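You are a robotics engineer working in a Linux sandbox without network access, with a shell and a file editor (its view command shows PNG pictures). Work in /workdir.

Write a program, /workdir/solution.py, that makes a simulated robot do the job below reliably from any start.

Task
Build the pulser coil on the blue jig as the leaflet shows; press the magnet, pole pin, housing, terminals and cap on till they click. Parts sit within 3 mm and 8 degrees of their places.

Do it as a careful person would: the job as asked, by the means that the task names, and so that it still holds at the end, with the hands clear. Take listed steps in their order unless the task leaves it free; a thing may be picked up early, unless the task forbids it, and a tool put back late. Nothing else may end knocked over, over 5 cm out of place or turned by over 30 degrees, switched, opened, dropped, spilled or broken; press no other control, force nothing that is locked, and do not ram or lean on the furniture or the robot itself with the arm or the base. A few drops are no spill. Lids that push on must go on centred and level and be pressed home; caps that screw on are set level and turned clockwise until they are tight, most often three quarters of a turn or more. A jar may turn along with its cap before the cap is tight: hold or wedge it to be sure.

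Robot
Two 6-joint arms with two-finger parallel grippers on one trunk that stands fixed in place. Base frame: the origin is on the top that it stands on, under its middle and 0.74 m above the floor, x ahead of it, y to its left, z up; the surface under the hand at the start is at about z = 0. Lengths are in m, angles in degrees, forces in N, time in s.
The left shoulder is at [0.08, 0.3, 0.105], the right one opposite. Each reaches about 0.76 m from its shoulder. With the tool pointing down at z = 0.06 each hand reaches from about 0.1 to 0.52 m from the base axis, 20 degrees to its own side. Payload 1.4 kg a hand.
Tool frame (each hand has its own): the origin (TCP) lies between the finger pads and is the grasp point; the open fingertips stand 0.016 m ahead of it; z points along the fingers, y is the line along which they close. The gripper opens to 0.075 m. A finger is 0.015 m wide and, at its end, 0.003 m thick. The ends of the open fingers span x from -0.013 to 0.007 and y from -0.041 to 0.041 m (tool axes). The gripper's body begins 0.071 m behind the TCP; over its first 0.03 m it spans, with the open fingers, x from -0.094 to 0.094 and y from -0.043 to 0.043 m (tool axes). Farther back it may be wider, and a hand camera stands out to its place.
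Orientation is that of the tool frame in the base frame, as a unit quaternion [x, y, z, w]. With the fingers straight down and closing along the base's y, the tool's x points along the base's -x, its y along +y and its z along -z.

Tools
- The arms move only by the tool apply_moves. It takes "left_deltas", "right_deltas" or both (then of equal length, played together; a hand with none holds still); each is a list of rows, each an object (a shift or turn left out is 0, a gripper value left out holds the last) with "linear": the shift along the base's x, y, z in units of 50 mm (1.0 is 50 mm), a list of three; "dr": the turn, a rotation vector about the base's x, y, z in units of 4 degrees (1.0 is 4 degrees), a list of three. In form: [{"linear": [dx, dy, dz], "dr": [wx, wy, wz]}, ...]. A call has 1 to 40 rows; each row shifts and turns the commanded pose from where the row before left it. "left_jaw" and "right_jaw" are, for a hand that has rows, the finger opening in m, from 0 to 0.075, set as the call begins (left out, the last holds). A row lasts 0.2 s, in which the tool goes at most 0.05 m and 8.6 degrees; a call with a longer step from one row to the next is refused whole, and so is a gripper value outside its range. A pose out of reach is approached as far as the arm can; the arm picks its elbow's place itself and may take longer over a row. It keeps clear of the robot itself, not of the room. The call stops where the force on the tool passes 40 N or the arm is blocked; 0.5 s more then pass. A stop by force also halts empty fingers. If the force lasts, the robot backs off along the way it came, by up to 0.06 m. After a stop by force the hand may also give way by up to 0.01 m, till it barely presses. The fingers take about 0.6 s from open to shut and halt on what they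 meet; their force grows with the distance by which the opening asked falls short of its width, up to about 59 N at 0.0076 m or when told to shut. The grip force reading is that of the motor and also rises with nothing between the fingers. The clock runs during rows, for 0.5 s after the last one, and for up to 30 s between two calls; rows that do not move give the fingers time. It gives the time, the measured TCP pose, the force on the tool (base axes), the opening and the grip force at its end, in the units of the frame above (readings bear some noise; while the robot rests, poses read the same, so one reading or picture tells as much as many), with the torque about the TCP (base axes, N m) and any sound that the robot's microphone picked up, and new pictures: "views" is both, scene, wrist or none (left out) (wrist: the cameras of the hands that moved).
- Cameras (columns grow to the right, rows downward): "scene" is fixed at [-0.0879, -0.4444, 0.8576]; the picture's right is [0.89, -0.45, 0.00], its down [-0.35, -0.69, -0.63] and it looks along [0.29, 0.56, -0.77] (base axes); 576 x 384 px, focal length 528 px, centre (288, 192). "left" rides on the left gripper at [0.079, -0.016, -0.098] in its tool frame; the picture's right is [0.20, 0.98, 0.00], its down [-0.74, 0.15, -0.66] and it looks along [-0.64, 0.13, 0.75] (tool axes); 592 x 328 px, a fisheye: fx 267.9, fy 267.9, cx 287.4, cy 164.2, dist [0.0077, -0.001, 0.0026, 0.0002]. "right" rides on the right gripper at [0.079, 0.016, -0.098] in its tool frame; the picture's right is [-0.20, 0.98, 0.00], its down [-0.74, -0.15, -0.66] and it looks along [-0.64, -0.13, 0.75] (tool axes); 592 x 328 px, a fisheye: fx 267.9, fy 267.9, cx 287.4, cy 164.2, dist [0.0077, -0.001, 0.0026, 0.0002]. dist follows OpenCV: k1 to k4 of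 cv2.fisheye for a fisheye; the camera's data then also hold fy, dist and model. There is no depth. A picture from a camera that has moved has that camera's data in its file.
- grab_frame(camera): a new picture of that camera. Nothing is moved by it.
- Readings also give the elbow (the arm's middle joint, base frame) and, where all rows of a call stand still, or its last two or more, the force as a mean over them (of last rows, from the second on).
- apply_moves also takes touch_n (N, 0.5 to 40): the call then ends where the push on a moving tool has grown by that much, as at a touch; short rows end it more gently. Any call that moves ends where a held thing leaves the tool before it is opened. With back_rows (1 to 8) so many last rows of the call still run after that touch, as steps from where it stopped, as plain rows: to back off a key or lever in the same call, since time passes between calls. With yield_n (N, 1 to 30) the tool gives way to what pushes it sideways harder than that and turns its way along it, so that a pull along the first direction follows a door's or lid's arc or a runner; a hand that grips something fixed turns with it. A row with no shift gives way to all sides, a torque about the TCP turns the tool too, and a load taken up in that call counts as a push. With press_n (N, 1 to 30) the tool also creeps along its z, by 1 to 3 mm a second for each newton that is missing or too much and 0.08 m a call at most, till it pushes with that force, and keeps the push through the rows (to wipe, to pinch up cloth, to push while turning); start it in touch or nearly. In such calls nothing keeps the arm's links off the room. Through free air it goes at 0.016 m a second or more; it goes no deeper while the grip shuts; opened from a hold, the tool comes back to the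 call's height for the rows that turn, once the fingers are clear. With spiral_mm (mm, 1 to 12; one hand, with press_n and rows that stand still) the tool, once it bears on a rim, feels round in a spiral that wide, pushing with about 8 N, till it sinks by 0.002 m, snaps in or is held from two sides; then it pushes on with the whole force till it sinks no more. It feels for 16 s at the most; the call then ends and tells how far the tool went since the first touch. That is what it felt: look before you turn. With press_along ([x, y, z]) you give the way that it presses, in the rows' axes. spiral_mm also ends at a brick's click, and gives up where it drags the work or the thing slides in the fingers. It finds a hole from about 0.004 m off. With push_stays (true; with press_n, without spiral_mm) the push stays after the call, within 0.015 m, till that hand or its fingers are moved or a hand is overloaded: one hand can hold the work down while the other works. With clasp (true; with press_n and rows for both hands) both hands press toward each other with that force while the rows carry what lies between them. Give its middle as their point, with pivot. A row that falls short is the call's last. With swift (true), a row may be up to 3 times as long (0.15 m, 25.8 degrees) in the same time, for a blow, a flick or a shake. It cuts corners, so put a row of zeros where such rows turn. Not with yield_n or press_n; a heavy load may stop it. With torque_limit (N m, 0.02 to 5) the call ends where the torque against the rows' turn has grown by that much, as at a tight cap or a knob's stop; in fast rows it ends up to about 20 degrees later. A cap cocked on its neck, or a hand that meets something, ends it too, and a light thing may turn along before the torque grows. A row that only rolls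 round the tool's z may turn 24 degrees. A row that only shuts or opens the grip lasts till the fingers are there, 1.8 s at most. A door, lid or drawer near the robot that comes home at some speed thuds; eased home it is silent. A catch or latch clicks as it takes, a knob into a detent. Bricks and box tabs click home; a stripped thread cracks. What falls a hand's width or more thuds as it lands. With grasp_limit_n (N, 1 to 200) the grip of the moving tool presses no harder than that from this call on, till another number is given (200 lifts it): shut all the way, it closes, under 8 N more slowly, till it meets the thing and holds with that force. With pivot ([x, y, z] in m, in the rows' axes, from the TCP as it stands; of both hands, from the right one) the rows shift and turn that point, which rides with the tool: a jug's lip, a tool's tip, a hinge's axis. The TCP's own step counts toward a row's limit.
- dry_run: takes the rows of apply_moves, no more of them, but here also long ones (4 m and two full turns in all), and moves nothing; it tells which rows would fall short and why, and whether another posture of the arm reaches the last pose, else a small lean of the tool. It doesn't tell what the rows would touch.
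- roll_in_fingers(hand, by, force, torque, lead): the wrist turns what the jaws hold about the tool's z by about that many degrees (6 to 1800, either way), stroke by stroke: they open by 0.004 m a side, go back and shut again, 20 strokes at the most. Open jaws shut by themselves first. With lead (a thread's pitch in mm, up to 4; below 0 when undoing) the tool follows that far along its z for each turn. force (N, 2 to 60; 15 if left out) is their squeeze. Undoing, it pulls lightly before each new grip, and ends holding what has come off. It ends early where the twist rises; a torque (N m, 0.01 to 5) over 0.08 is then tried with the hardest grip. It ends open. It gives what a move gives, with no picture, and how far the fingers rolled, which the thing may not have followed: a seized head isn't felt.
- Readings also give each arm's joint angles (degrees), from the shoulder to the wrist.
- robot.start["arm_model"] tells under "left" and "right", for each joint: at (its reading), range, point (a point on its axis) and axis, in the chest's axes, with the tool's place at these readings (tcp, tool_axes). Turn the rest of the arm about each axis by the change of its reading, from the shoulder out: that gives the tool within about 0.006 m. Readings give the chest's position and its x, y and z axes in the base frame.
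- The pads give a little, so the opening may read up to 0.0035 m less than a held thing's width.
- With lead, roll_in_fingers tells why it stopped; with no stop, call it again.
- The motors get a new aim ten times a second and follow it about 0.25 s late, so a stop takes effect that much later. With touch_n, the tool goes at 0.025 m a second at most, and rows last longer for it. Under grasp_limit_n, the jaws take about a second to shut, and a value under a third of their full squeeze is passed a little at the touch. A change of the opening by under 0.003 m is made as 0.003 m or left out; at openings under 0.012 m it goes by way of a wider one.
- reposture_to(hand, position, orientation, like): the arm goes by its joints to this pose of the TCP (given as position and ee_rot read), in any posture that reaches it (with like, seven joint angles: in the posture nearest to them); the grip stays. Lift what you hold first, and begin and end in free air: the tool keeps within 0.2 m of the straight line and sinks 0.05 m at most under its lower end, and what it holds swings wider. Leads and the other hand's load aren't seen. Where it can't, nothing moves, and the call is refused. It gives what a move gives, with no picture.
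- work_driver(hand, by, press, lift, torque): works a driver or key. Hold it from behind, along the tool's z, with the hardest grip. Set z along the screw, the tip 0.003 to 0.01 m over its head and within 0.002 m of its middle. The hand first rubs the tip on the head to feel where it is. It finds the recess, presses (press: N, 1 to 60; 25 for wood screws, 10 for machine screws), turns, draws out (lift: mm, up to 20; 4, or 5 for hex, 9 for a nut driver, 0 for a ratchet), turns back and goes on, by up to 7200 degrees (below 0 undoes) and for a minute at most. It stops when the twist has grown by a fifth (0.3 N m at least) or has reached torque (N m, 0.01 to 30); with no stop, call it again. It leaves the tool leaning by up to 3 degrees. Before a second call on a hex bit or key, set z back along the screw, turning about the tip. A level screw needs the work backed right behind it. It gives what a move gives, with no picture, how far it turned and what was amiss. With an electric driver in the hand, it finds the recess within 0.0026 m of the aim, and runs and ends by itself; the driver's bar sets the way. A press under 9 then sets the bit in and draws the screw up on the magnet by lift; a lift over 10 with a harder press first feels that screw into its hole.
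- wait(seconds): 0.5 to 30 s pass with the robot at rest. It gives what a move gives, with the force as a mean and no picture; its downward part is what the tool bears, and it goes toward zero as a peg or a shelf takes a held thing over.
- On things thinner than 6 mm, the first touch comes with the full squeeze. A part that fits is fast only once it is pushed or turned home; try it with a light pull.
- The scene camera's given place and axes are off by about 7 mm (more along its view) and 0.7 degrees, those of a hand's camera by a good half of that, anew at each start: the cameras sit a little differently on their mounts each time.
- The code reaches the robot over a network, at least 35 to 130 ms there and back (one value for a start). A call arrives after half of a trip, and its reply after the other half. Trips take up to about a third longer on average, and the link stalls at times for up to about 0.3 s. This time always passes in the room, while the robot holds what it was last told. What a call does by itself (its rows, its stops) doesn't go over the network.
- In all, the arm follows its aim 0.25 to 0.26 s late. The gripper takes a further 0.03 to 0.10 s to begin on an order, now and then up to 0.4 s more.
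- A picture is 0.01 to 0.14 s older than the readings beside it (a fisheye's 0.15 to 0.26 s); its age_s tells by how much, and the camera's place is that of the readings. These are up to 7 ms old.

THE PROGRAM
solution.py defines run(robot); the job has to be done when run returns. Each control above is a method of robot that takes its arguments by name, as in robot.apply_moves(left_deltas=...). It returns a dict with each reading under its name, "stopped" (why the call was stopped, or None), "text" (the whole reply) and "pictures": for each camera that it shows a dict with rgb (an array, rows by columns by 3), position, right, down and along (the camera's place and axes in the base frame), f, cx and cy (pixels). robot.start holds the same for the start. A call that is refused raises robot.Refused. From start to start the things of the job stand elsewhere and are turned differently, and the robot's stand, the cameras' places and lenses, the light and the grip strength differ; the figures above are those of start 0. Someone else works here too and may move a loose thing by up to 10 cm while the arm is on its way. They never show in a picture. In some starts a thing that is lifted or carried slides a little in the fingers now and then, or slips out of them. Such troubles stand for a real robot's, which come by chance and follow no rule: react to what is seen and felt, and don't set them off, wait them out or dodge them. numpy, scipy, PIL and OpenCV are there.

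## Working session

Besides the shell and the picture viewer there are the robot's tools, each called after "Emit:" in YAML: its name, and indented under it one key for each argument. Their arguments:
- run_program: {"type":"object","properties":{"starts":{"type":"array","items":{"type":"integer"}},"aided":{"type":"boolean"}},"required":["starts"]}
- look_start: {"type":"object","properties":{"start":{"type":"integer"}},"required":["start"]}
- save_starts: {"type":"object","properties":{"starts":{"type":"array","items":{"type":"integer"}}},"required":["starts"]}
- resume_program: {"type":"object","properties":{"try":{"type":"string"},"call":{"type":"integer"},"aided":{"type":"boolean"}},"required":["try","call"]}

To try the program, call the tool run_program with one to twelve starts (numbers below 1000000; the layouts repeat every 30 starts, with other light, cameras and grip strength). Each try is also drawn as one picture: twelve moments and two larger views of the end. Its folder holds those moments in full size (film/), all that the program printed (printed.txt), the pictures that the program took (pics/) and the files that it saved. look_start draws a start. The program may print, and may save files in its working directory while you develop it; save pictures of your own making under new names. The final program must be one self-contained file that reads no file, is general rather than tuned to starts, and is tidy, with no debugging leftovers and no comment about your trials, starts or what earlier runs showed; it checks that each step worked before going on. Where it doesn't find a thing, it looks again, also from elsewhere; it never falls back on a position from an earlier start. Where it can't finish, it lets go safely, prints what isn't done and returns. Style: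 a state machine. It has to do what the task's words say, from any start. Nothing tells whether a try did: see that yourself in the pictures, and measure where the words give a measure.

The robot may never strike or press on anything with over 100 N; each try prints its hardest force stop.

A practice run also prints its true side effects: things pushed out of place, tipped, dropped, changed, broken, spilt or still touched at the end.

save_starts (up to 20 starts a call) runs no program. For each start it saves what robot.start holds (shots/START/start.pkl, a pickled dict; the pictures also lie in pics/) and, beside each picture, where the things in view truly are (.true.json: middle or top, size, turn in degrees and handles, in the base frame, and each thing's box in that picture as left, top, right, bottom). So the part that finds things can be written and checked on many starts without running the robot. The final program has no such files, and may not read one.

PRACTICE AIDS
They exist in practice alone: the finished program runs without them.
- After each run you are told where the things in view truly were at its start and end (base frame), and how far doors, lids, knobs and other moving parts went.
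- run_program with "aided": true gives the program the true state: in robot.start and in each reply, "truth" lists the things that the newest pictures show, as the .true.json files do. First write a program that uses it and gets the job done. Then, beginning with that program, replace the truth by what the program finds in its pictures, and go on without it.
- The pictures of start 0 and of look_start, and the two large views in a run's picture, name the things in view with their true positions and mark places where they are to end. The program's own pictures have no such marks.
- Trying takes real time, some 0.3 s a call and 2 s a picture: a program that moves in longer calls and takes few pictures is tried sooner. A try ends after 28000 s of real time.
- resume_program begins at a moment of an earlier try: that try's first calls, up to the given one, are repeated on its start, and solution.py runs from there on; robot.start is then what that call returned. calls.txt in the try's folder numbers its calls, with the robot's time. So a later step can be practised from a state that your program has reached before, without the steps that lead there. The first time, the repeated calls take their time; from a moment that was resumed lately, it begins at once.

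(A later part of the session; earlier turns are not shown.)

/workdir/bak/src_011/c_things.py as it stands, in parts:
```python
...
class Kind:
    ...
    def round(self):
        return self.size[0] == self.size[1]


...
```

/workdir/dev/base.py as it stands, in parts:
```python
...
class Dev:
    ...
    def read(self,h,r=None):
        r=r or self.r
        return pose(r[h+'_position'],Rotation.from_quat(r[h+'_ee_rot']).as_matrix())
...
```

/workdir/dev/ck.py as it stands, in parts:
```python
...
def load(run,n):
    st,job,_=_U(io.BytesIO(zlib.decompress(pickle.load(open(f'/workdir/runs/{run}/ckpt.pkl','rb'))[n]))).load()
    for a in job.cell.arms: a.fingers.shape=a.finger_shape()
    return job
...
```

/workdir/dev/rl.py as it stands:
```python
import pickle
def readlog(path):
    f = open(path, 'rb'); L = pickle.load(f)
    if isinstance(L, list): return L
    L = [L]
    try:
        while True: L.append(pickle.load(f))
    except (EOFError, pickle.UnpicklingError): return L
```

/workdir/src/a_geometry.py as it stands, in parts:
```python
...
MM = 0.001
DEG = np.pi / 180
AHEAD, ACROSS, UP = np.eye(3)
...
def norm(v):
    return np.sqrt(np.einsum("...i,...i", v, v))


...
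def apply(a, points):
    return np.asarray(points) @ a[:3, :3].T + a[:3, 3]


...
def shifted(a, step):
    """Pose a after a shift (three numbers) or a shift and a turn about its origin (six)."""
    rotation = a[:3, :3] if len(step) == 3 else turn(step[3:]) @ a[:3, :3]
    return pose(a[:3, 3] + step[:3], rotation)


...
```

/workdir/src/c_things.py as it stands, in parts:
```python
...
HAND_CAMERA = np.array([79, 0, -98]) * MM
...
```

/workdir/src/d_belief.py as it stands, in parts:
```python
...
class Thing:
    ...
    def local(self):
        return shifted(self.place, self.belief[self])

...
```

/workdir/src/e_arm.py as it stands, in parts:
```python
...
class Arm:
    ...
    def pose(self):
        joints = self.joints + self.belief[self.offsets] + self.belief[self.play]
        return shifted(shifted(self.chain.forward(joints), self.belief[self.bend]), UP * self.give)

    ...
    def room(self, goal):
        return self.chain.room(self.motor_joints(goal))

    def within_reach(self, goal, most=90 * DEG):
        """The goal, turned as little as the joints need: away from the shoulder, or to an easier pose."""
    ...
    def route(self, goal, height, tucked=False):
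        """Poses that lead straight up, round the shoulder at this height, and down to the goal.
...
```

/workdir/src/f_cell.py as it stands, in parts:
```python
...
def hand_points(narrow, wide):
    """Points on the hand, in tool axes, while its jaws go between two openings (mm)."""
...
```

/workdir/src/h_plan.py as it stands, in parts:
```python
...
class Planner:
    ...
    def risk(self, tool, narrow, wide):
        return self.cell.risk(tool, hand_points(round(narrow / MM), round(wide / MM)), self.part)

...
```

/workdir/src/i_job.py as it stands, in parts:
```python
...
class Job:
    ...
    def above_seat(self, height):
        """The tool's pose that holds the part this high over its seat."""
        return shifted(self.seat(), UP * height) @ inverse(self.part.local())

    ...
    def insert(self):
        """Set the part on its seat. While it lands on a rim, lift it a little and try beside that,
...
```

Emit:
run_program:
  starts: [244,245,254,255,257,258,259,260,269,246]
  aided: true

```text
start 244: the program ran to its end; ended at 630 s after 474 calls; force stops 0; side effects: none; picture: runs/033_start244/film.png
truly, at the start (base frame, m): coil bracket middle [0.376, 0.203, 0.012], turned 65.0 degrees; wound bobbin middle [0.194, -0.068, 0.007], turned -65.0 degrees; round magnet middle [0.156, 0.218, 0.005], turned 30.0 degrees; pole pin middle [0.406, 0.007, 0.013], turned 57.0 degrees; coil housing middle [0.421, -0.19, 0.015], turned 107.0 degrees; green terminal middle [0.356, -0.049, 0.013], turned 94.0 degrees; green terminal middle [0.389, -0.261, 0.013], turned 8.0 degrees; red pole cap middle [0.403, -0.035, 0.006], turned -99.0 degrees; yellow plug middle [0.351, 0.282, 0.007], turned -90.0 degrees; yellow plug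 middle [0.351, 0.338, 0.007], turned -90.0 degrees; white plug middle [0.351, 0.402, 0.007], turned -90.0 degrees; short parts board middle [0.29, -0.21, 0.009], turned -90.0 degrees; yellow lead middle [0.235, 0.31, 0.003]; white plug middle [0.351, 0.458, 0.007], turned -90.0 degrees; white lead middle [0.235, 0.43, 0.003]; long parts board middle [0.267, 0.113, 0.005], turned -83.0 degrees
truly, at the end (base frame, m): coil bracket middle [0.29, -0.04, 0.022], turned 90.0 degrees; wound bobbin middle [0.29, -0.04, 0.043], turned -80.0 degrees; round magnet middle [0.29, -0.04, 0.028], turned -15.0 degrees; pole pin middle [0.29, -0.04, 0.046], turned 73.0 degrees; coil housing middle [0.29, -0.04, 0.038], turned 90.0 degrees; green terminal middle [0.29, -0.025, 0.059], turned 139.0 degrees; red pole cap middle [0.29, -0.04, 0.06], turned -69.0 degrees; yellow plug middle [0.351, 0.338, 0.007], turned -90.0 degrees; white plug middle [0.351, 0.402, 0.007], turned -90.0 degrees; yellow lead middle [0.235, 0.31, 0.003]; yellow plug middle [0.351, 0.282, 0.007], turned -90.0 degrees; white lead middle [0.235, 0.43, 0.003]; short parts board middle [0.29, -0.21, 0.009], turned -90.0 degrees; long parts board middle [0.267, 0.113, 0.005], turned -83.0 degrees; wiring chart middle [0.59, 0.55, 0.18], turned -90.0 degrees; coil leaflet middle [0.569, -0.04, 0.133], turned -90.0 degrees
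The coil is built.

start 245: the program ran to its end; ended at 1401 s after 935 calls; force stops 0; side effects: none; picture: runs/033_start245/film.png
truly, at the start (base frame, m): coil bracket middle [0.465, 0.106, 0.006], turned 106.0 degrees; wound bobbin middle [0.157, 0.047, 0.007], turned 34.0 degrees; round magnet middle [0.434, 0.12, 0.005], turned -178.0 degrees; pole pin middle [0.436, 0.198, 0.013], turned -163.0 degrees; coil housing middle [0.45, -0.181, 0.015], turned 147.0 degrees; green terminal middle [0.231, -0.273, 0.013], turned 120.0 degrees; green terminal middle [0.241, -0.335, 0.013], turned -28.0 degrees; red pole cap middle [0.437, -0.069, 0.006], turned 12.0 degrees; yellow plug middle [0.401, 0.288, 0.007], turned -90.0 degrees; white plug middle [0.401, 0.352, 0.007], turned -90.0 degrees; yellow plug middle [0.401, 0.232, 0.007], turned -90.0 degrees; short parts board middle [0.352, -0.262, 0.009], turned -92.0 degrees; white plug middle [0.401, 0.408, 0.007], turned -90.0 degrees; yellow lead middle [0.285, 0.26, 0.003]; white lead middle [0.285, 0.38, 0.003]; green plug middle [0.401, 0.47, 0.006], turned -90.0 degrees
truly, at the end (base frame, m): coil bracket middle [0.34, -0.089, 0.022], turned 90.0 degrees; wound bobbin middle [0.34, -0.089, 0.043], turned 5.0 degrees; round magnet middle [0.34, -0.089, 0.028], turned 172.0 degrees; pole pin middle [0.34, -0.089, 0.046], turned 100.0 degrees; coil housing middle [0.34, -0.089, 0.038], turned 89.0 degrees; green terminal middle [0.34, -0.105, 0.059], turned -166.0 degrees; green terminal middle [0.34, -0.074, 0.059], turned 78.0 degrees; red pole cap middle [0.34, -0.089, 0.06], turned -3.0 degrees; white plug middle [0.401, 0.352, 0.007], turned -90.0 degrees;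 short parts board middle [0.352, -0.262, 0.009], turned -92.0 degrees; yellow plug middle [0.401, 0.288, 0.007], turned -90.0 degrees; long parts board middle [0.317, 0.071, 0.005], turned -79.0 degrees; coil leaflet middle [0.589, -0.173, 0.133], turned -90.0 degrees
pole pin: it isn't in sight
pole pin: it isn't where it was
pole pin: it doesn't click
pole pin: it doesn't click
pole pin: it doesn't click
The coil is built.

start 254: the program ran to its end; ended at 858 s after 617 calls; force stops 0; side effects: none; picture: runs/033_start254/film.png
truly, at the start (base frame, m): coil bracket middle [0.387, -0.137, 0.006], turned -124.0 degrees; wound bobbin middle [0.177, 0.064, 0.007], turned -155.0 degrees; round magnet middle [0.421, 0.029, 0.005], turned 94.0 degrees; pole pin middle [0.351, 0.172, 0.022], turned -131.0 degrees; coil housing middle [0.408, 0.079, 0.015], turned -21.0 degrees; green terminal middle [0.368, 0.068, 0.005], turned 103.0 degrees; green terminal middle [0.37, 0.086, 0.005], turned 131.0 degrees; red pole cap middle [0.216, -0.118, 0.015], turned 140.0 degrees; yellow plug middle [0.401, 0.332, 0.007], turned -90.0 degrees; yellow plug middle [0.401, 0.388, 0.007], turned -90.0 degrees; yellow lead middle [0.285, 0.36, 0.003]; long parts board middle [0.327, 0.173, 0.005], turned -86.0 degrees; white plug middle [0.401, 0.452, 0.007], turned -90.0 degrees; white plug middle [0.401, 0.508, 0.007], turned -90.0 degrees; white lead middle [0.285, 0.48, 0.003]; green plug middle [0.401, 0.57, 0.006], turned -90.0 degrees
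truly, at the end (base frame, m): coil bracket middle [0.34, 0.01, 0.022], turned -90.0 degrees; pole pin middle [0.34, 0.01, 0.046], turned -149.0 degrees; coil housing middle [0.34, 0.01, 0.038], turned 90.0 degrees; green terminal middle [0.34, 0.026, 0.059], turned 83.0 degrees; green terminal middle [0.34, -0.005, 0.059], turned 4.0 degrees; red pole cap middle [0.34, 0.01, 0.06], turned -176.0 degrees; yellow lead middle [0.285, 0.36, 0.003]; yellow plug middle [0.401, 0.332, 0.007], turned -90.0 degrees; yellow plug middle [0.401, 0.388, 0.007], turned -90.0 degrees; white lead middle [0.285, 0.48, 0.003]; white plug middle [0.401, 0.452, 0.007], turned -90.0 degrees; long parts board middle [0.327, 0.173, 0.005], turned -86.0 degrees; white plug middle [0.401, 0.508, 0.007], turned -90.0 degrees; green plug middle [0.401, 0.57, 0.006], turned -90.0 degrees; short parts board middle [0.229, -0.088, 0.009], turned -69.0 degrees; wiring chart middle [0.64, 0.6, 0.18], turned -90.0 degrees
bobbin: it isn't in sight
The coil is built.

start 255: the program ran to its end; ended at 819 s after 674 calls; force stops 0; side effects: none; picture: runs/033_start255/film.png
truly, at the start (base frame, m): coil bracket middle [0.302, 0.242, 0.015], turned -167.0 degrees; wound bobbin middle [0.062, -0.064, 0.007], turned 172.0 degrees; round magnet middle [0.049, 0.088, 0.005], turned -138.0 degrees; coil housing middle [0.354, 0.096, 0.02], turned 131.0 degrees; green terminal middle [0.381, -0.036, 0.013], turned 22.0 degrees; green terminal middle [0.363, -0.133, 0.013], turned 36.0 degrees; red pole cap middle [0.298, 0.092, 0.006], turned 165.0 degrees; yellow plug middle [0.301, 0.332, 0.007], turned -90.0 degrees; yellow plug middle [0.301, 0.388, 0.007],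 turned -90.0 degrees; white plug middle [0.301, 0.452, 0.007], turned -90.0 degrees; long parts board middle [0.25, 0.18, 0.005], turned -90.0 degrees; short parts board middle [0.24, -0.16, 0.009], turned -90.0 degrees; yellow lead middle [0.185, 0.36, 0.003]; white plug middle [0.301, 0.508, 0.007], turned -90.0 degrees; white lead middle [0.185, 0.48, 0.003]; coil leaflet middle [0.51, 0.007, 0.133], turned -91.0 degrees
truly, at the end (base frame, m): coil bracket middle [0.24, 0.01, 0.022], turned 90.0 degrees; coil housing middle [0.24, 0.01, 0.038], turned 89.0 degrees; green terminal middle [0.24, -0.006, 0.059], turned 21.0 degrees; green terminal middle [0.24, 0.025, 0.059], turned 48.0 degrees; red pole cap middle [0.24, 0.01, 0.06], turned 134.0 degrees; yellow plug middle [0.301, 0.332, 0.007], turned -90.0 degrees; yellow plug middle [0.301, 0.388, 0.007], turned -90.0 degrees; yellow lead middle [0.185, 0.36, 0.003]; long parts board middle [0.25, 0.18, 0.005], turned -90.0 degrees; short parts board middle [0.24, -0.16, 0.009], turned -90.0 degrees; coil leaflet middle [0.51, 0.007, 0.133], turned -91.0 degrees
bobbin: the left arm was stopped
bobbin: there is no way for the left arm
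bobbin: there is no way for the left arm
bobbin: there is no way for the left arm
The coil is built.

start 257: the program ran to its end; ended at 830 s after 577 calls; force stops 0; side effects: none; picture: runs/033_start257/film.png
truly, at the start (base frame, m): coil bracket middle [0.166, 0.108, 0.006], turned 116.0 degrees; wound bobbin middle [0.368, 0.29, 0.007], turned 105.0 degrees; round magnet middle [0.178, 0.021, 0.005], turned 75.0 degrees; pole pin middle [0.421, 0.237, 0.005], turned -47.0 degrees; coil housing middle [0.405, -0.288, 0.015], turned 137.0 degrees; green terminal middle [0.311, 0.09, 0.022], turned -80.0 degrees; green terminal middle [0.242, -0.188, 0.013], turned 162.0 degrees; red pole cap middle [0.244, 0.033, 0.006], turned 137.0 degrees; yellow plug middle [0.401, 0.332, 0.007], turned -90.0 degrees; yellow plug middle [0.401, 0.388, 0.007], turned -90.0 degrees; yellow lead middle [0.285, 0.36, 0.003]; short parts board middle [0.34, -0.16, 0.009], turned -90.0 degrees; white plug middle [0.401, 0.452, 0.007], turned -90.0 degrees; long parts board middle [0.331, 0.151, 0.005], turned -93.0 degrees; white plug middle [0.401, 0.508, 0.007], turned -90.0 degrees; white lead middle [0.285, 0.48, 0.003]
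truly, at the end (base frame, m): coil bracket middle [0.34, 0.01, 0.022], turned 89.0 degrees; coil housing middle [0.34, 0.01, 0.038], turned 89.0 degrees; green terminal middle [0.34, 0.026, 0.059], turned -129.0 degrees; green terminal middle [0.34, -0.005, 0.059], turned -127.0 degrees; red pole cap middle [0.34, 0.01, 0.06], turned 164.0 degrees; yellow lead middle [0.285, 0.36, 0.003]; short parts board middle [0.34, -0.16, 0.009], turned -90.0 degrees; long parts board middle [0.331, 0.151, 0.005], turned -93.0 degrees; coil leaflet middle [0.583, -0.037, 0.133], turned -90.0 degrees
bracket: the right hand doesn't see the jig where it seemed to be
The coil is built.

start 258: the program ran to its end; ended at 669 s after 493 calls; force stops 0; side effects: none; picture: runs/033_start258/film.png
truly, at the start (base frame, m): coil bracket middle [0.138, 0.106, 0.011], turned 153.0 degrees; wound bobbin middle [0.428, 0.196, 0.007], turned 112.0 degrees; round magnet middle [0.364, -0.08, 0.005], turned 30.0 degrees; pole pin middle [0.325, 0.113, 0.022], turned -52.0 degrees; coil housing middle [0.423, -0.135, 0.015], turned -30.0 degrees; green terminal middle [0.444, 0.113, 0.013], turned 141.0 degrees; green terminal middle [0.398, -0.266, 0.013], turned 161.0 degrees; red pole cap middle [0.36, -0.329, 0.006], turned -102.0 degrees; yellow plug middle [0.351, 0.282, 0.007], turned -90.0 degrees; yellow plug middle [0.351, 0.338, 0.007], turned -90.0 degrees; white plug middle [0.351, 0.402, 0.007], turned -90.0 degrees; short parts board middle [0.29, -0.21, 0.009], turned -90.0 degrees; yellow lead middle [0.235, 0.31, 0.003]; white plug middle [0.351, 0.458, 0.007], turned -90.0 degrees; white lead middle [0.235, 0.43, 0.003]; long parts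 board middle [0.27, 0.121, 0.005], turned -61.0 degrees
truly, at the end (base frame, m): coil bracket middle [0.29, -0.04, 0.022], turned 90.0 degrees; pole pin middle [0.29, -0.04, 0.046], turned -80.0 degrees; coil housing middle [0.29, -0.04, 0.038], turned -91.0 degrees; green terminal middle [0.29, -0.024, 0.059], turned 125.0 degrees; green terminal middle [0.29, -0.055, 0.059], turned -112.0 degrees; red pole cap middle [0.29, -0.04, 0.06], turned -15.0 degrees; yellow lead middle [0.235, 0.31, 0.003]; yellow plug middle [0.351, 0.338, 0.007], turned -90.0 degrees; white plug middle [0.351, 0.402, 0.007], turned -90.0 degrees; white lead middle [0.235, 0.43, 0.003]; yellow plug middle [0.351, 0.282, 0.007], turned -90.0 degrees; short parts board middle [0.29, -0.21, 0.009], turned -90.0 degrees; long parts board middle [0.27, 0.121, 0.005], turned -61.0 degrees; wiring chart middle [0.59, 0.55, 0.18], turned -90.0 degrees; coil leaflet middle [0.576, -0.055, 0.133], turned -90.0 degrees
The coil is built.

start 259: the program ran to its end; ended at 665 s after 501 calls; force stops 0; side effects: none; picture: runs/033_start259/film.png
truly, at the start (base frame, m): coil bracket middle [0.275, 0.156, 0.015], turned -82.0 degrees; wound bobbin middle [0.151, -0.083, 0.007], turned -66.0 degrees; round magnet middle [0.427, -0.014, 0.005], turned -26.0 degrees; pole pin middle [0.271, -0.045, 0.013], turned -53.0 degrees; coil housing middle [0.416, -0.075, 0.015], turned -121.0 degrees; green terminal middle [0.348, 0.007, 0.013], turned 40.0 degrees; green terminal middle [0.27, -0.112, 0.013], turned 7.0 degrees; red pole cap middle [0.34, -0.027, 0.013], turned 13.0 degrees; yellow plug middle [0.401, 0.288, 0.007], turned -90.0 degrees; white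 plug middle [0.401, 0.352, 0.007], turned -90.0 degrees; yellow plug middle [0.401, 0.232, 0.007], turned -90.0 degrees; short parts board middle [0.34, -0.26, 0.009], turned -90.0 degrees; white plug middle [0.401, 0.408, 0.007], turned -90.0 degrees; yellow lead middle [0.285, 0.26, 0.003]; white lead middle [0.285, 0.38, 0.003]; green plug middle [0.401, 0.47, 0.006], turned -90.0 degrees
truly, at the end (base frame, m): coil bracket middle [0.34, -0.09, 0.022], turned -89.0 degrees; coil housing middle [0.34, -0.09, 0.038], turned -90.0 degrees; green terminal middle [0.34, -0.106, 0.059], turned 85.0 degrees; green terminal middle [0.34, -0.075, 0.059], turned 24.0 degrees; red pole cap middle [0.34, -0.09, 0.06], turned 16.0 degrees; yellow lead middle [0.285, 0.26, 0.003]; white plug middle [0.401, 0.352, 0.007], turned -90.0 degrees; short parts board middle [0.34, -0.26, 0.009], turned -90.0 degrees; long parts board middle [0.364, 0.12, 0.005], turned -97.0 degrees; coil leaflet middle [0.603, -0.057, 0.133], turned -92.0 degrees
The coil is built.

start 260: the program ran to its end; ended at 706 s after 517 calls; force stops 0; side effects: none; picture: runs/033_start260/film.png
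truly, at the start (base frame, m): coil bracket middle [0.263, 0.206, 0.012], turned -19.0 degrees; wound bobbin middle [0.385, -0.097, 0.007], turned -157.0 degrees; round magnet middle [0.415, 0.02, 0.005], turned -86.0 degrees; pole pin middle [0.18, 0.049, 0.013], turned 39.0 degrees; coil housing middle [0.452, -0.244, 0.015], turned -12.0 degrees; green terminal middle [0.288, 0.044, 0.005], turned -90.0 degrees; green terminal middle [0.203, -0.225, 0.022], turned -91.0 degrees; red pole cap middle [0.473, -0.005, 0.006], turned -160.0 degrees; yellow plug middle [0.401, 0.332, 0.007], turned -90.0 degrees; long parts board middle [0.379, 0.216, 0.005], turned -79.0 degrees; yellow plug middle [0.401, 0.388, 0.007], turned -90.0 degrees; yellow lead middle [0.285, 0.36, 0.003]; white plug middle [0.401, 0.452, 0.007], turned -90.0 degrees; short parts board middle [0.251, -0.167, 0.009], turned -92.0 degrees; white plug middle [0.401, 0.508, 0.007], turned -90.0 degrees; white lead middle [0.285, 0.48, 0.003]
truly, at the end (base frame, m): coil bracket middle [0.34, 0.01, 0.022], turned -90.0 degrees; coil housing middle [0.34, 0.01, 0.038], turned -90.0 degrees; green terminal middle [0.34, 0.026, 0.059], turned -4.0 degrees; green terminal middle [0.34, -0.005, 0.059], turned -17.0 degrees; red pole cap middle [0.34, 0.01, 0.06], turned -116.0 degrees; yellow lead middle [0.285, 0.36, 0.003]; yellow plug middle [0.401, 0.332, 0.007], turned -90.0 degrees; white lead middle [0.285, 0.48, 0.003]; long parts board middle [0.379, 0.216, 0.005], turned -79.0 degrees; short parts board middle [0.251, -0.167, 0.009], turned -92.0 degrees
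The coil is built.

start 269: the program ran to its end; ended at 814 s after 600 calls; force stops 0; side effects: none; picture: runs/033_start269/film.png
truly, at the start (base frame, m): coil bracket middle [0.241, -0.012, 0.006], turned 91.0 degrees; wound bobbin middle [0.531, 0.266, 0.007], turned -115.0 degrees; round magnet middle [0.482, 0.013, 0.005], turned 142.0 degrees; pole pin middle [0.383, 0.069, 0.005], turned -94.0 degrees; coil housing middle [0.195, -0.126, 0.015], turned 19.0 degrees; green terminal middle [0.478, 0.058, 0.013], turned 46.0 degrees; red pole cap middle [0.463, -0.093, 0.006], turned 2.0 degrees; yellow plug middle [0.401, 0.332, 0.007], turned -90.0 degrees; yellow plug middle [0.401, 0.388, 0.007], turned -90.0 degrees; long parts board middle [0.35, 0.18, 0.005], turned -90.0 degrees; yellow lead middle [0.285, 0.36, 0.003]; short parts board middle [0.34, -0.16, 0.009], turned -90.0 degrees; white plug middle [0.401, 0.452, 0.007], turned -90.0 degrees; white plug middle [0.401, 0.508, 0.007], turned -90.0 degrees; white lead middle [0.285, 0.48, 0.003]; green plug middle [0.401, 0.57, 0.006], turned -90.0 degrees
truly, at the end (base frame, m): coil bracket middle [0.34, 0.01, 0.022], turned 90.0 degrees; pole pin middle [0.34, 0.01, 0.046], turned -137.0 degrees; coil housing middle [0.34, 0.01, 0.038], turned 90.0 degrees; green terminal middle [0.34, 0.025, 0.059], turned 32.0 degrees; green terminal middle [0.34, -0.006, 0.059], turned -77.0 degrees; red pole cap middle [0.34, 0.01, 0.06], turned 94.0 degrees; yellow lead middle [0.285, 0.36, 0.003]; yellow plug middle [0.401, 0.332, 0.007], turned -90.0 degrees; yellow plug middle [0.401, 0.388, 0.007], turned -90.0 degrees; white lead middle [0.285, 0.48, 0.003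]; long parts board middle [0.35, 0.18, 0.005], turned -90.0 degrees; short parts board middle [0.34, -0.16, 0.009], turned -90.0 degrees; wiring chart middle [0.64, 0.6, 0.18], turned -90.0 degrees
The coil is built.

start 246: the program ran to its end; ended at 626 s after 444 calls; force stops 0; side effects: none; picture: runs/033_start246/film.png
truly, at the start (base frame, m): coil bracket middle [0.273, 0.149, 0.015], turned -170.0 degrees; wound bobbin middle [0.433, -0.016, 0.007], turned -69.0 degrees; round magnet middle [0.39, 0.108, 0.014], turned -31.0 degrees; pole pin middle [0.492, 0.15, 0.013], turned -168.0 degrees; coil housing middle [0.275, -0.239, 0.024], turned -115.0 degrees; green terminal middle [0.477, 0.002, 0.013], turned 44.0 degrees; green terminal middle [0.383, -0.028, 0.013], turned 144.0 degrees; red pole cap middle [0.243, 0.007, 0.006], turned 165.0 degrees; yellow plug middle [0.401, 0.332, 0.007], turned -90.0 degrees; yellow plug middle [0.401, 0.388, 0.007], turned -90.0 degrees; yellow lead middle [0.285, 0.36, 0.003]; long parts board middle [0.323, 0.177, 0.005], turned -100.0 degrees; white plug middle [0.401, 0.452, 0.007], turned -90.0 degrees; short parts board middle [0.271, -0.187, 0.009], turned -75.0 degrees; white plug middle [0.401, 0.508, 0.007], turned -90.0 degrees; white lead middle [0.285, 0.48, 0.003]
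truly, at the end (base frame, m): coil bracket middle [0.34, 0.01, 0.022], turned 90.0 degrees; coil housing middle [0.34, 0.01, 0.038], turned -90.0 degrees; green terminal middle [0.34, 0.026, 0.059], turned 2.0 degrees; green terminal middle [0.34, -0.005, 0.059], turned 54.0 degrees; red pole cap middle [0.34, 0.01, 0.06], turned 138.0 degrees; yellow lead middle [0.285, 0.36, 0.003]; yellow plug middle [0.401, 0.332, 0.007], turned -90.0 degrees; yellow plug middle [0.401, 0.388, 0.007], turned -90.0 degrees; white lead middle [0.285, 0.48, 0.003]; white plug middle [0.401, 0.452, 0.007], turned -90.0 degrees; short parts board middle [0.271, -0.187, 0.009], turned -75.0 degrees; long parts board middle [0.323, 0.177, 0.005], turned -100.0 degrees; wiring chart middle [0.64, 0.6, 0.18], turned -90.0 degrees
The coil is built.
```

```bash
cd /workdir && grep -c snap runs/033_start244/dbg.txt; python3 - <<'EOF'
import sys; sys.path.insert(0,'dev')
from rl import readlog
L=readlog('runs/033_start244/log.pkl')
for n,(a,k,r) in list(enumerate(L))[::-1]:
    if r.get('truth') and r.get('pictures'):
        print(n,[(t['name'],[round(x,3) for x in t['centre']],t['tilt']) for t in r['truth'] if 'terminal' in t['name'] or 'cap' in t['name']]); break
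EOF
dev/s 033_start255; dev/s 033_start257 | cut -c1-300; dev/q 033_start257 0 50 | cut -c1-170
```

```text
6
472 [('green terminal', [0.29, -0.025, 0.059], 0), ('green terminal', [0.29, -0.056, 0.059], 0), ('red pole cap', [0.29, -0.04, 0.06], 0)]
0:FIND_JIG bracket 0:CALIBRATE bracket 28:SURVEY 66:I bracket 74:G 88:C 93:N 98:P 103:I magnet 115:G 138:C 145:N 150:P 155:I pole pin 161:G 196:C 204:N 210:P 216:I bobbin 218! the left arm was stopped 218:I bobbin 238:G 393:C 393! there is no way for the left arm 395:C 395! there is no way for the left arm 397:D 397! there is no way for the left arm 399:D 408:I bobbin 417:G 437:C 445:N 454:P 459:I housing 465:G 481:C 488:N 500:P 506:I terminal 514:G 537:C 545:N 558:P 564:I terminal 570:G 591:C 599:N 614:P 620:I cap 628:G 650:C 659:N 666:P 672:FINISH 
0:FIND_JIG bracket 8:CALIBRATE bracket 20! the right hand doesn't see the jig where it seemed to be 20:FIND_JIG bracket 28:CALIBRATE bracket 54:SURVEY 92:I bracket 98:G 114:C 119:N 124:P 129:I magnet 137:G 157:C 166:N 176:P 181:I pole pin 189:G 210:D 218:I pole pin 224:G 248:D 255:I pole pin 264:G 2
[0] == FIND_JIG bracket
[8] == CALIBRATE bracket
[20] !!! setback the right hand doesn't see the jig where it seemed to be
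[20] == RECOVER bracket
[20] == FIND_JIG bracket
[28] == CALIBRATE bracket
```

```bash
cd /workdir && head -30 runs/033_start257/dbg.txt | cut -c1-170; echo; dev/c 033_start257 1 28 | cut -c1-150; echo; dev/q 033_start255 214 410 | cut -c1-210 | awk '{k=$0; sub(/^\[[0-9]+\]/,"",k); sub(/row [0-9]+.*/,"",k); if (k==p) c++; else {if (c) print "   ... x" c; c=0; print}; p=k}' | head -70
```

```text
[0] == FIND_JIG bracket cpu 1
[8] == CALIBRATE bracket cpu 2
[11]   r see fingers ok sc 0.88 sh 1.00 su 7 [-0.   6.5 -2.7  0.  -0.4 -0.2] 
[11]   r see jig NO sc 0.11 sh 0.84 su 9 [ -1.3   4.4 -11.9  -3.1   1.6   4.3] 
[14]   r see fingers ok sc 0.81 sh 1.00 su 1 [-0.1  0.  -0.1 -0.1 -0.1 -0. ] 
[14]   r see jig NO sc 0.07 sh 0.92 su 7 [-5.  -4.5 -5.7 -1.2  1.8 -3.5] 
[17]   r see fingers ok sc 0.86 sh 1.00 su 0 [ 0.   0.   0.  -0.  -0.1 -0.1] 
[17]   r see jig NO sc 0.13 sh 0.90 su 10 [ 4.5  4.5 -7.  -2.8  1.6 -3.4] 
[20]   r see fingers ok sc 0.87 sh 1.00 su 0 [-0.  -0.  -0.1  0.   0.   0. ] 
[20]   r see jig NO sc 0.07 sh 0.92 su 0 [ 1.7 -0.5 -0.4 -0.6  0.4  0.3] 
[20] !!! setback the right hand doesn't see the jig where it seemed to be
[20] == RECOVER bracket cpu 5
[20] == FIND_JIG bracket cpu 5
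[28] == CALIBRATE bracket cpu 5
[31]   r see fingers ok sc 0.89 sh 1.00 su 0 [ 0.   0.1 -0.  -0.  -0.  -0. ] 
[31]   r see jig ok sc 0.80 sh 0.91 su 6 [ 0.4 -0.9 -1.   1.7 -0.5  6.5] 
[34]   r see fingers ok sc 0.79 sh 1.00 su 1 [-0.   0.  -0.1 -0.  -0.  -0. ] 
[34]   r see jig ok sc 0.77 sh 0.98 su 4 [-1.5  0.3  1.  -0.7  1.1  0.1] 
[37]   r see fingers ok sc 0.85 sh 1.00 su 1 [-0.   0.   0.1 -0.  -0.  -0.1] 
[37]   r see jig ok sc 0.78 sh 1.00 su 7 [ 0.5  1.5  2.5  1.8  0.1 -0. ] 
[40]   r see fingers ok sc 0.86 sh 1.00 su 0 [-0. -0. -0.  0.  0.  0.] 
[40]   r see jig ok sc 0.79 sh 0.97 su 10 [-3.5 -0.5  0.5 -1.1 -0.9  0.3] 
[45]   l see fingers ok sc 0.86 sh 1.00 su 4 [ 2.7 -4.9 -1.8 -0.2  0.   0.2] 
[45]   l see jig ok sc 0.76 sh 0.91 su 18 [10.4 -1.2 -6.2  2.3  2.6 -3.3] 
[48]   l see fingers ok sc 0.71 sh 1.00 su 3 [-0.1  0.  -0.1 -0.1  0.1 -0.2] 
[48]   l see jig ok sc 0.77 sh 0.97 su 5 [-2.7 -0.7  1.2  1.   1.1  0.2] 
[51]   l see fingers ok sc 0.83 sh 1.00 su 1 [ 0.1 -0.  -0.1  0.   0.1 -0. ] 
[51]   l see jig ok sc 0.78 sh 1.00 su 5 [ 0.1 -0.3  2.6  0.4 -0.8  0.2] 
[54]   l see fingers ok sc 0.84 sh 1.00 su 0 [-0.   0.   0.   0.   0.1 -0. ] 
[54]   l see jig ok sc 0.78 sh 1.00 su 20 [-0.9 -2.7  2.1  1.8 -0.3 -0.4] 

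1 r dry_r rows 9 lin [-112.7  -57.9   21.7] rot [ -0.4  -1.9 -11.8]  | every row is in reach
2 r apply rows 6 lin [-112.7  -50.9   21.7] rot [ -0.4  -1.9 -11.8]  | [ 286.2 -347.1  139.6] [0.1, -1.0, -0.6] [-12   0   0 101  79  90   0] 0.0751 
3 l dry_r rows 9 lin [-113.8   44.3   24.1] rot [ 0.4 -1.  12. ]  | every row is in reach
4 l apply rows 6 lin [-113.8   51.3   24.1] rot [ 0.4 -1.  12. ]  | [288.3 348.2 140.4] [0.0, -0.5, 0.6] [-12   1   0 100  79  90   0] 0.0751 
5 r grab_   | 
6 r dry_r rows 19 lin [-78.4 286.7 -32.1] rot [  5.4 -13.   69.7]  | every row is in reach
7 r apply rows 16 lin [-78.4 293.7 -32.1] rot [  5.4 -13.   69.7] 0.075 | [206.6 -51.8 107.4] [-0.1, -0.9, 0.2] [ 59  -1   0 108  57  90   2] 0.0751 
8 r grab_   | 
9 r dry_r rows 8 lin [85.4 45.5  4.3] rot [-2.4  1.7 -6.4]  | every row is in reach
10 r apply rows 5 lin [85.4 52.5  4.3] rot [-2.4  1.7 -6.4] 0.075 | [292.1  -0.6 113.1] [-1.0, -0.3, -1.0] [52 22  0 80 66 90  1] 0.0751 
11 r grab_   | 
12 r dry_r rows 11 lin [ 49.6  18.2 -30. ] rot [ -3.6  17.3 -45.7]  | every row is in reach
13 r apply rows 8 lin [ 49.7  25.1 -30. ] rot [ -3.6  17.3 -45.7] 0.075 | [341.3  23.8  83.3] [-1.2, -1.6, -0.1] [43 46  0 50 84 84 38] 0.0751 
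14 r grab_   | 
15 r dry_r rows 9 lin [-45.  -21.4  -3.3] rot [  0.7 -29.9  13.3]  | every row is in reach
16 r apply rows 6 lin [-44.9 -14.4  -3.3] rot [  0.7 -29.9  13.3] 0.075 | [296.8   9.6  78. ] [-0.2, 0.0, 0.2] [ 55  16   0  97  48 104  34] 0.0751 
17 r grab_   | 
18 r dry_r rows 15 lin [35.7  1.8  4.1] rot [-24.  16.  68.]  | every row is in reach
19 r apply rows 12 lin [35.8  8.8  4.1] rot [-24.  16.  68.] 0.075 | [334.5  16.5  84.5] [0.1, -0.8, 0.4] [ 54  44   0  53  83  94 -35] 0.0751 
20 r grab_   | 
21 r dry_r rows 20 lin [ -51.2 -375.7   57.7] rot [   3.1   -0.2 -101.7]  | every row is in reach
22 r apply rows 18 lin [ -51.1 -368.8   57.7] rot [   3.1   -0.2 -101.7]  | [ 282.8 -351.3  139.7] [1.6, -1.5, 1.5] [-12   0   0 101  79  90   0] 0.07
23 r dry_r rows 19 lin [-68.2 288.1 -35. ] rot [  5.8 -12.7  74.7]  | every row is in reach
24 r apply rows 16 lin [-68.1 295.1 -35. ] rot [  5.8 -12.7  74.7] 0.075 | [212.4 -55.5 106.1] [0.8, 1.1, 0.2] [ 58   0   0 108  58  90  -3] 0.0751 
25 r grab_   | 
26 r dry_r rows 8 lin [89.8  1.1  0. ] rot [ -0.    0.  -11.7]  | every row is in reach
27 r apply rows 5 lin [89.9  8.1  0. ] rot [ -0.   -0.  -11.7] 0.075 | [303.  -48.5 107.4] [-0.4, -0.6, -1.0] [46 13  0 93 59 90 -4] 0.0751 
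28 r grab_   | 

[215] == CHECK pole pin
[216] bracket ok 0.65 at [-0.1 0.4 21.8] t0.1 true [0 -0 22] 0
[216] pole pin ok 0.53 at [-0.2 0.4 46.3] t0.0 true [0 -0 46] 0
[216] == INSPECT bobbin
[218] ## stopped in row 11 (left hand): the arm was blocked (arm near the robot's body); the commanded pose is now the measured one stopped in row 11 (left hand): the arm
[218] !!! setback the left arm was stopped
[218] == RECOVER bobbin
[218] == INSPECT bobbin
[221] ## dry_run left hand would fall short: row 3, 4, 7 (row 3: the arm would meet the robot's body; short by 0.005 m and 1.0 degrees; n
   ... x5
[229] ## dry_run right hand would fall short: row 22, 24, 25 (row 22: the arm would meet the robot's body; short by 0.003 m and 0.0 degre
   ... x3
[238] lead bobbin 0.10 [-183 -71 7] t0
[238] == GRASP bobbin
[241] ## dry_run left hand would fall short: row 23, 24, 25, 27, 28 (row 23: the arm would meet the robot's body; short by 0.005 m and 0.
   ... x3
[245] ## dry_run right hand would fall short: row 21, 22, 23, 26 (row 21: the arm would meet the robot's body; short by 0.017 m and 4.0 d
   ... x1
[247] ## dry_run left hand would fall short: row 23, 24, 25, 27, 28 (row 23: the arm would meet the robot's body; short by 0.005 m and 0.
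   ... x1
[249] ## dry_run right hand would fall short: row 21, 22, 23, 26 (row 21: the arm would meet the robot's body; short by 0.01 m and 2.0 de
   ... x7
[257] ## dry_run left hand would fall short: row 23, 24, 25, 28 (row 23: the arm would meet the robot's body; short by 0.006 m and 0.0 de
   ... x1
[259] ## dry_run right hand would fall short: row 21, 22, 23, 25 (row 21: the arm would meet the robot's body; short by 0.01 m and 1.0 de
   ... x3
[263] ## dry_run left hand would fall short: row 24, 25, 26, 28 (row 24: the arm would meet the robot's body; short by 0.018 m and 0.0 de
   ... x1
[265] ## dry_run right hand would fall short: row 22, 23, 24, 26, 27 (row 22: the arm would meet the robot's body; short by 0.011 m and 1
   ... x1
[267] ## dry_run left hand would fall short: row 23, 24, 25, 28 (row 23: the arm would meet the robot's body; short by 0.008 m and 0.0 de
   ... x3
[271] ## dry_run right hand would fall short: row 20, 21, 22, 23, 26 (row 20: the arm would meet the robot's body; short by 0.004 m and 1
   ... x3
[275] ## dry_run left hand would fall short: row 24, 25, 26, 27, 29 (row 24: the arm would meet the robot's body; short by 0.023 m and 6.
   ... x1
[277] ## dry_run right hand would fall short: row 23, 24, 25, 27, 28 (row 23: the arm would meet the robot's body; short by 0.006 m and 0
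   ... x1
[279] ## dry_run left hand would fall short: row 23, 24, 25, 28 (row 23: the arm would meet the robot's body; short by 0.008 m and 0.0 de
   ... x1
[281] ## dry_run right hand would fall short: row 21, 22, 23, 26 (row 21: the arm would meet the robot's body; short by 0.012 m and 3.0 d
   ... x1
[283] ## dry_run left hand would fall short: row 24, 25, 28 (row 24: the arm would meet the robot's body; short by 0.021 m and 0.0 degree
   ... x1
[285] ## dry_run right hand would fall short: row 21, 22, 23, 25 (row 21: the arm would meet the robot's body; short by 0.007 m and 2.0 d
   ... x9
[295] ## dry_run left hand would fall short: row 23, 24, 25, 28 (row 23: the arm would meet the robot's body; short by 0.005 m and 1.0 de
   ... x1
[297] ## dry_run right hand would fall short: row 21, 22, 23, 25 (row 21: the arm would meet the robot's body; short by 0.011 m and 2.0 d
   ... x5
[303] ## dry_run left hand would fall short: row 24, 25, 26, 28 (row 24: the arm would meet the robot's body; short by 0.005 m and 0.0 de
   ... x1
[305] ## dry_run right hand would fall short: row 23, 24, 25, 28 (row 23: the arm would meet the robot's body; short by 0.019 m and 8.0 d
   ... x1
[307] ## dry_run left hand would fall short: row 24, 25, 28 (row 24: the arm would meet the robot's body; short by 0.021 m and 0.0 degree
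   ... x1
[309] ## dry_run right hand would fall short: row 22, 23, 24, 26, 27 (row 22: the arm would meet the robot's body; short by 0.011 m and 1
   ... x7
[317] ## dry_run left hand would fall short: row 24, 25, 26, 28 (row 24: the arm would meet the robot's body; short by 0.015 m and 0.0 de
   ... x1
[319] ## dry_run right hand would fall short: row 22, 23, 24, 26, 27 (row 22: the arm would meet the robot's body; short by 0.01 m and 1.
   ... x1
[321] ## dry_run left hand would fall short: row 23, 24, 25, 26, 28 (row 23: the arm would meet the robot's body; short by 0.003 m and 1.
   ... x1
[323] ## dry_run right hand would fall short: row 22, 23, 24, 26, 27 (row 22: the arm would meet the robot's body; short by 0.01 m and 1.
   ... x13
[337] ## dry_run left hand would fall short: row 24, 25, 26, 27, 28, 31 (row 24: the arm would meet the robot's body; short by 0.012 m an
   ... x1
[339] ## dry_run right hand would fall short: row 23, 24, 25, 26, 29 (row 23: the arm would meet the robot's body; short by 0.015 m and 6
   ... x5
```

```bash
cd /workdir && cat dev/pics | head -20; cat dev/u2.py | head -30; dev/q 033_start255 340 420 | grep -v "dry_run" | cut -c1-200 | head -50; dev/c 033_start255 216 218 | cut -c1-250;  dev/c 033_start255 390 408 | cut -c1-250
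```

```text
#!/usr/bin/env python3
# dev/pics RUN n1,n2,.. [cols] : raw pictures -> tmp/o.png
import sys,numpy as np,cv2
exec(open('/workdir/dev/rl.py').read()); L=readlog(f'/workdir/runs/{sys.argv[1]}/log.pkl'); T=[]
for n in map(int,sys.argv[2].split(',')):
    while not L[n][2].get('pictures'): n-=1
    o=np.asarray(list(L[n][2]['pictures'].values())[0]['rgb'])[::-1,::-1,::-1][68:328,146:446]
    o=cv2.resize(np.uint8(255*(o/255.)**.75),None,fx=1.3,fy=1.3); cv2.putText(o,str(n),(5,18),0,.6,(255,255,255),2); T.append(o)
w=min(len(T),int(sys.argv[3]) if len(sys.argv)>3 else 4)
while len(T)%w: T.append(0*T[0])
cv2.imwrite('/workdir/tmp/o.png',np.vstack([np.hstack(T[i:i+w]) for i in range(0,len(T),w)]))
import pickle,glob,json,sys
for _f in sorted(glob.glob('/workdir/src/*.py')): exec(compile(open(_f).read(),_f,'exec'))
np.set_printoptions(precision=2,suppress=True,linewidth=170)
def crop(im,c,half,zoom,flip=True,gamma=1.0):
    M=np.array([[1/zoom,0,c[0]-half],[0,1/zoom,c[1]-half]])
    o=cv2.warpAffine(np.asarray(im).astype(np.uint8),M,(int(round(2*half*zoom)),)*2,flags=cv2.INTER_CUBIC|cv2.WARP_INVERSE_MAP)[...,::-1]
    if gamma!=1: o=(255*(o/255.)**gamma).astype(np.uint8)
    return np.ascontiguousarray(o[::-1,::-1] if flip else o)
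def sheet(ims,cols,path='/workdir/tmp/a.png'):
    ims=list(ims)
    while len(ims)%cols: ims.append(np.zeros_like(ims[0]))
    cv2.imwrite(path,np.vstack([np.hstack(ims[i:i+cols]) for i in range(0,len(ims),cols)]))
exec(open('/workdir/dev/rl.py').read())
def loadlog(p): return readlog(f'/workdir/runs/{p}/log.pkl')
[373] plan left at [67.7 -63.1 6.5] t0 lean 0 heading 0 32 cost 3.02 risk 0.67 seat heading -46
[376] bobbin ok 0.76 at [-181.3 -71.7 6.5] t0.0 true [-178 -74 7] 0
[382] bobbin ok 0.75 at [-181.2 -71.8 6.6] t0.0 true [-178 -74 7] 0
[385] floor True tips [3.9 4.5] [0.7 -0.3 3.1] 7.60
[393] grip 20.50 44.7 
[393] == CARRY bobbin
[393] !!! setback there is no way for the left arm
[393] == RECOVER bobbin
[395] == CARRY bobbin
[395] !!! setback there is no way for the left arm
[395] == RECOVER bobbin
[397] == SET_DOWN bobbin
[397] !!! setback there is no way for the left arm
[397] == RECOVER bobbin
[399] == SET_DOWN bobbin
[405] floor True tips [0.9 1.6] [-0.2 0.3 3.5] 7.00
[408] == INSPECT bobbin
[417] lead cap -0.02 [59 79 6] t0
[417] lead bobbin 0.33 [96 7 7] t0
[417] == GRASP bobbin
[419] plan left at [346.9 14.8 6.5] t0 lean 0 heading -75 32 cost 1.79 risk 0.08 seat heading -46
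216 l grab_   | 
217 l dry_r rows 15 lin [-167.7  -74.   -40.1] rot [-10.2   0.2 -51.6]  | every row is in reach
218 l apply rows 12 lin [-167.9  -67.   -40.1] rot [-10.2   0.2 -51.6] 0.075 | [ 78.  -42.8  82.9] [0.0, 0.0, -0.8] [ 88  20   0  90  65  85 -25] 0.0749 stopped in row 11 (left hand): the arm was blocked (arm near the robot's body); the commanded pos
390 l apply rows 2 lin [ 0.4 -0.7  0.4] rot [-0.1 -0.  -0.1]  | [ 70.5 -50.6  22.9] [0.8, 0.3, -0.5] [80 25  0 98 60 89 81] 0.0317 
391 l apply rows 2 lin [ 0.2  0.5 -0.2] rot [-0.  -0.  -0.1]  | [ 70.7 -50.7  23. ] [-0.3, 0.9, 0.2] [80 25  0 98 60 89 81] 0.0317 
392 l apply rows 8 lin [0. 0. 0.] rot [0. 0. 0.] 0.0 | [ 70.7 -50.5  23. ] [0.1, -0.8, -0.6] [80 25  0 98 60 89 81] 0.0205 
393 l apply rows 4 lin [ 0.8  0.3 20.5] rot [0.2 0.  0.2]  | [ 70.  -49.1  38.6] [0.1, 0.2, -0.2] [80 24  0 96 64 89 81] 0.0205 
394 l apply rows 3 lin [0. 0. 0.] rot [0. 0. 0.] 0.0 | [ 70.1 -49.3  39.1] [0.3, 0.3, -0.3] [80 24  0 96 64 89 81] 0.0205 
395 l apply rows 2 lin [-0.6  1.2 11.1] rot [ 0.3  0.1 -0. ]  | [ 69.9 -47.7  50.9] [0.0, -0.4, -0.9] [80 23  0 94 67 89 81] 0.0205 
396 l apply rows 3 lin [0. 0. 0.] rot [0. 0. 0.] 0.0 | [ 69.9 -47.9  51. ] [1.2, -0.1, -1.1] [80 23  0 94 67 89 81] 0.0205 
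397 l apply rows 2 lin [-0.2  1.4 11.9] rot [ 0.5  0.  -0.1]  | [ 70.8 -46.7  62.7] [-0.6, -0.4, 0.6] [80 23  0 92 70 89 81] 0.0205 
398 l apply rows 3 lin [0. 0. 0.] rot [0. 0. 0.] 0.0 | [ 70.3 -47.   62.6] [0.1, 0.2, -0.3] [80 23  0 92 70 89 81] 0.0205 
399 l apply rows 2 lin [ 0.4  0.9 11.6] rot [0.5 0.1 0.1]  | [ 70.2 -46.3  74.7] [0.6, 0.8, -0.7] [80 23  0 89 73 89 81] 0.0205 
400 l dry_r rows 28 lin [269.6  71.6 -46.1] rot [ -5.1   3.5 -64.5]  | every row is in reach
401 l apply rows 25 lin [269.3  78.4 -46.1] rot [ -5.1   3.5 -64.5]  | [339.6  30.6  34. ] [-0.4, -0.9, 0.0] [ 46  41   0  70  72  89 -18] 0.0205 
402 l apply rows 3 lin [ 0.  0. -5.] rot [0. 0. 0.]  | [339.8  31.3  28.8] [-0.7, 0.3, -0.6] [ 45  41   0  71  71  89 -18] 0.0205 
403 l apply rows 3 lin [ 0.   0.  -5.2] rot [0. 0. 0.]  | [340.   31.2  24.5] [0.3, 0.0, -0.1] [ 45  41   0  72  70  89 -18] 0.0205 
404 l apply rows 3 lin [ 0.   0.  -4.3] rot [0. 0. 0.]  | [339.9  30.6  20.7] [-0.6, 0.0, -0.1] [ 46  42   0  72  69  89 -18] 0.0205 
405 l apply rows 2 lin [ 0.   0.  -3.8] rot [0. 0. 0.]  | [340.6  31.   20.2] [-0.2, 0.3, 3.5] [ 45  42   0  72  69  89 -18] 0.0205 
406 l apply rows 2 lin [0. 0. 6.] rot [0. 0. 0.]  | [339.8  31.6  20.8] [-0.8, 0.6, -0.1] [ 45  42   0  72  70  89 -18] 0.0205 
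407 l apply rows 3 lin [0. 0. 0.] rot [0. 0. 0.] 0.041999999999999996 | [339.5  31.7  20.8] [-0.1, 0.5, 0.5] [ 45  42   0  72  70  89 -19] 0.0425 
408 l apply rows 5 lin [-0.1  0.3 24.8] rot [ 0.1 -0.1  0. ]  | [339.2  32.7  40.1] [-0.3, 0.1, -0.6] [ 45  41   0  68  74  89 -19] 0.0425 
```

```bash
cd /workdir && cat dev/ck.py; cat > tmp/t1.py <<'EOF'
exec(open('/workdir/dev/ck.py').read())
j=load('033_start255',393)
cell,arm,kind=j.cell,j.arm,j.kind
goal=j.above_seat(kind.travel+12*MM)
print(arm.pose()[:3,3],goal[:3,3], arm.room(arm.pose())/DEG)
points = np.r_[hand_points(0, round(arm.opening / MM) + 5), apply(arm.held.local(), arm.held.shape.corners)]
for tucked in (0,1):
  for h in np.arange(.075,.16,.015):
    try:
        r=arm.route(arm.within_reach(goal),h,tucked)
        print(tucked,h,[round(cell.risk(shifted(a,-UP*8*MM),points),1) for a in r if a[2,3]>h-MM][:8],[round(norm(apply(a,HAND_CAMERA)[:2])*1e3) for a in r][:9])
    except Setback as e: print(tucked,h,e)
EOF
python3 tmp/t1.py
```

```text
# exec this; load(run, call) -> Job from a checkpoint (offline)
exec(open('/workdir/dev/u2.py').read()); exec(open('/workdir/dev/hooks.py').read())
np.set_printoptions(precision=2,suppress=True,linewidth=170)
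def load(run,n):
    st,job,_=_U(io.BytesIO(zlib.decompress(pickle.load(open(f'/workdir/runs/{run}/ckpt.pkl','rb'))[n]))).load()
    for a in job.cell.arms: a.fingers.shape=a.finger_shape()
    return job
def replay(run,n):
    """Job at checkpoint n with its robot replaying the log from there."""
    global REC,JOB
    import os; os.chdir('/workdir/tmp')
    r=Replay(f'/workdir/runs/{run}/log.pkl'); r.i=n; REC=Recorder(r); REC.n=n; JOB=load(run,n); return JOB
[ 0.07 -0.06  0.03] [0.25 0.01 0.09] 23.625554157410228
0 0.075 [np.float64(0.3), np.float64(7.0), np.float64(30.5), np.float64(17.0), np.float64(1.2), np.float64(0.0), np.float64(0.0), np.float64(0.0)] [65, 65, 58, 54, 56, 62, 73, 86, 101]
0 0.09 [np.float64(0.3), np.float64(7.0), np.float64(30.5), np.float64(17.0), np.float64(1.2), np.float64(0.0), np.float64(0.0), np.float64(0.0)] [65, 65, 65, 58, 54, 56, 62, 73, 86]
0 0.105 [np.float64(0.3), np.float64(7.0), np.float64(30.5), np.float64(17.0), np.float64(1.2), np.float64(0.0), np.float64(0.0), np.float64(0.0)] [65, 65, 65, 58, 54, 56, 62, 73, 86]
0 0.12 [np.float64(0.3), np.float64(7.0), np.float64(30.5), np.float64(17.0), np.float64(1.2), np.float64(0.0), np.float64(0.0), np.float64(0.0)] [65, 65, 65, 65, 58, 54, 56, 62, 73]
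0 0.135 [np.float64(1.3), np.float64(27.7), np.float64(113.0), np.float64(53.4), np.float64(3.1), np.float64(0.0), np.float64(0.0), np.float64(0.0)] [65, 65, 65, 62, 54, 51, 53, 60, 71]
0 0.15 [np.float64(5.0), np.float64(108.2), np.float64(411.9), np.float64(465.5), np.float64(16.7), np.float64(0.1), np.float64(0.0), np.float64(0.0)] [65, 65, 65, 65, 59, 51, 48, 47, 56]
1 0.075 [np.float64(0.3), np.float64(1967.9), np.float64(7060496.1), np.float64(476772312.8), np.float64(1149157.7), np.float64(264.4), np.float64(0.0), np.float64(0.0)] [65, 65, 44, 23, 13, 28, 49, 71, 75]
1 0.09 [np.float64(0.3), np.float64(1967.9), np.float64(7060496.1), np.float64(476772312.8), np.float64(1149157.7), np.float64(264.4), np.float64(0.0), np.float64(0.0)] [65, 65, 65, 44, 23, 13, 28, 49, 71]
1 0.105 [np.float64(0.3), np.float64(1967.9), np.float64(7060496.1), np.float64(476772312.8), np.float64(1149157.7), np.float64(264.4), np.float64(0.0), np.float64(0.0)] [65, 65, 65, 44, 23, 13, 28, 49, 71]
1 0.12 [np.float64(0.3), np.float64(1967.9), np.float64(7060496.1), np.float64(476772312.8), np.float64(1149157.7), np.float64(264.4), np.float64(0.0), np.float64(0.0)] [65, 65, 65, 65, 44, 23, 13, 28, 49]
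1 0.135 [np.float64(1.3), np.float64(1967.9), np.float64(7060496.1), np.float64(476772312.8), np.float64(1149157.7), np.float64(264.4), np.float64(0.0), np.float64(0.0)] [65, 65, 65, 62, 44, 23, 13, 28, 49]
1 0.15 [np.float64(5.0), np.float64(26597.3), np.float64(21706359.4), np.float64(305957159.1), np.float64(332698.2), np.float64(70.1), np.float64(0.0), np.float64(0.0)] [65, 65, 65, 65, 59, 37, 21, 14, 31]
```

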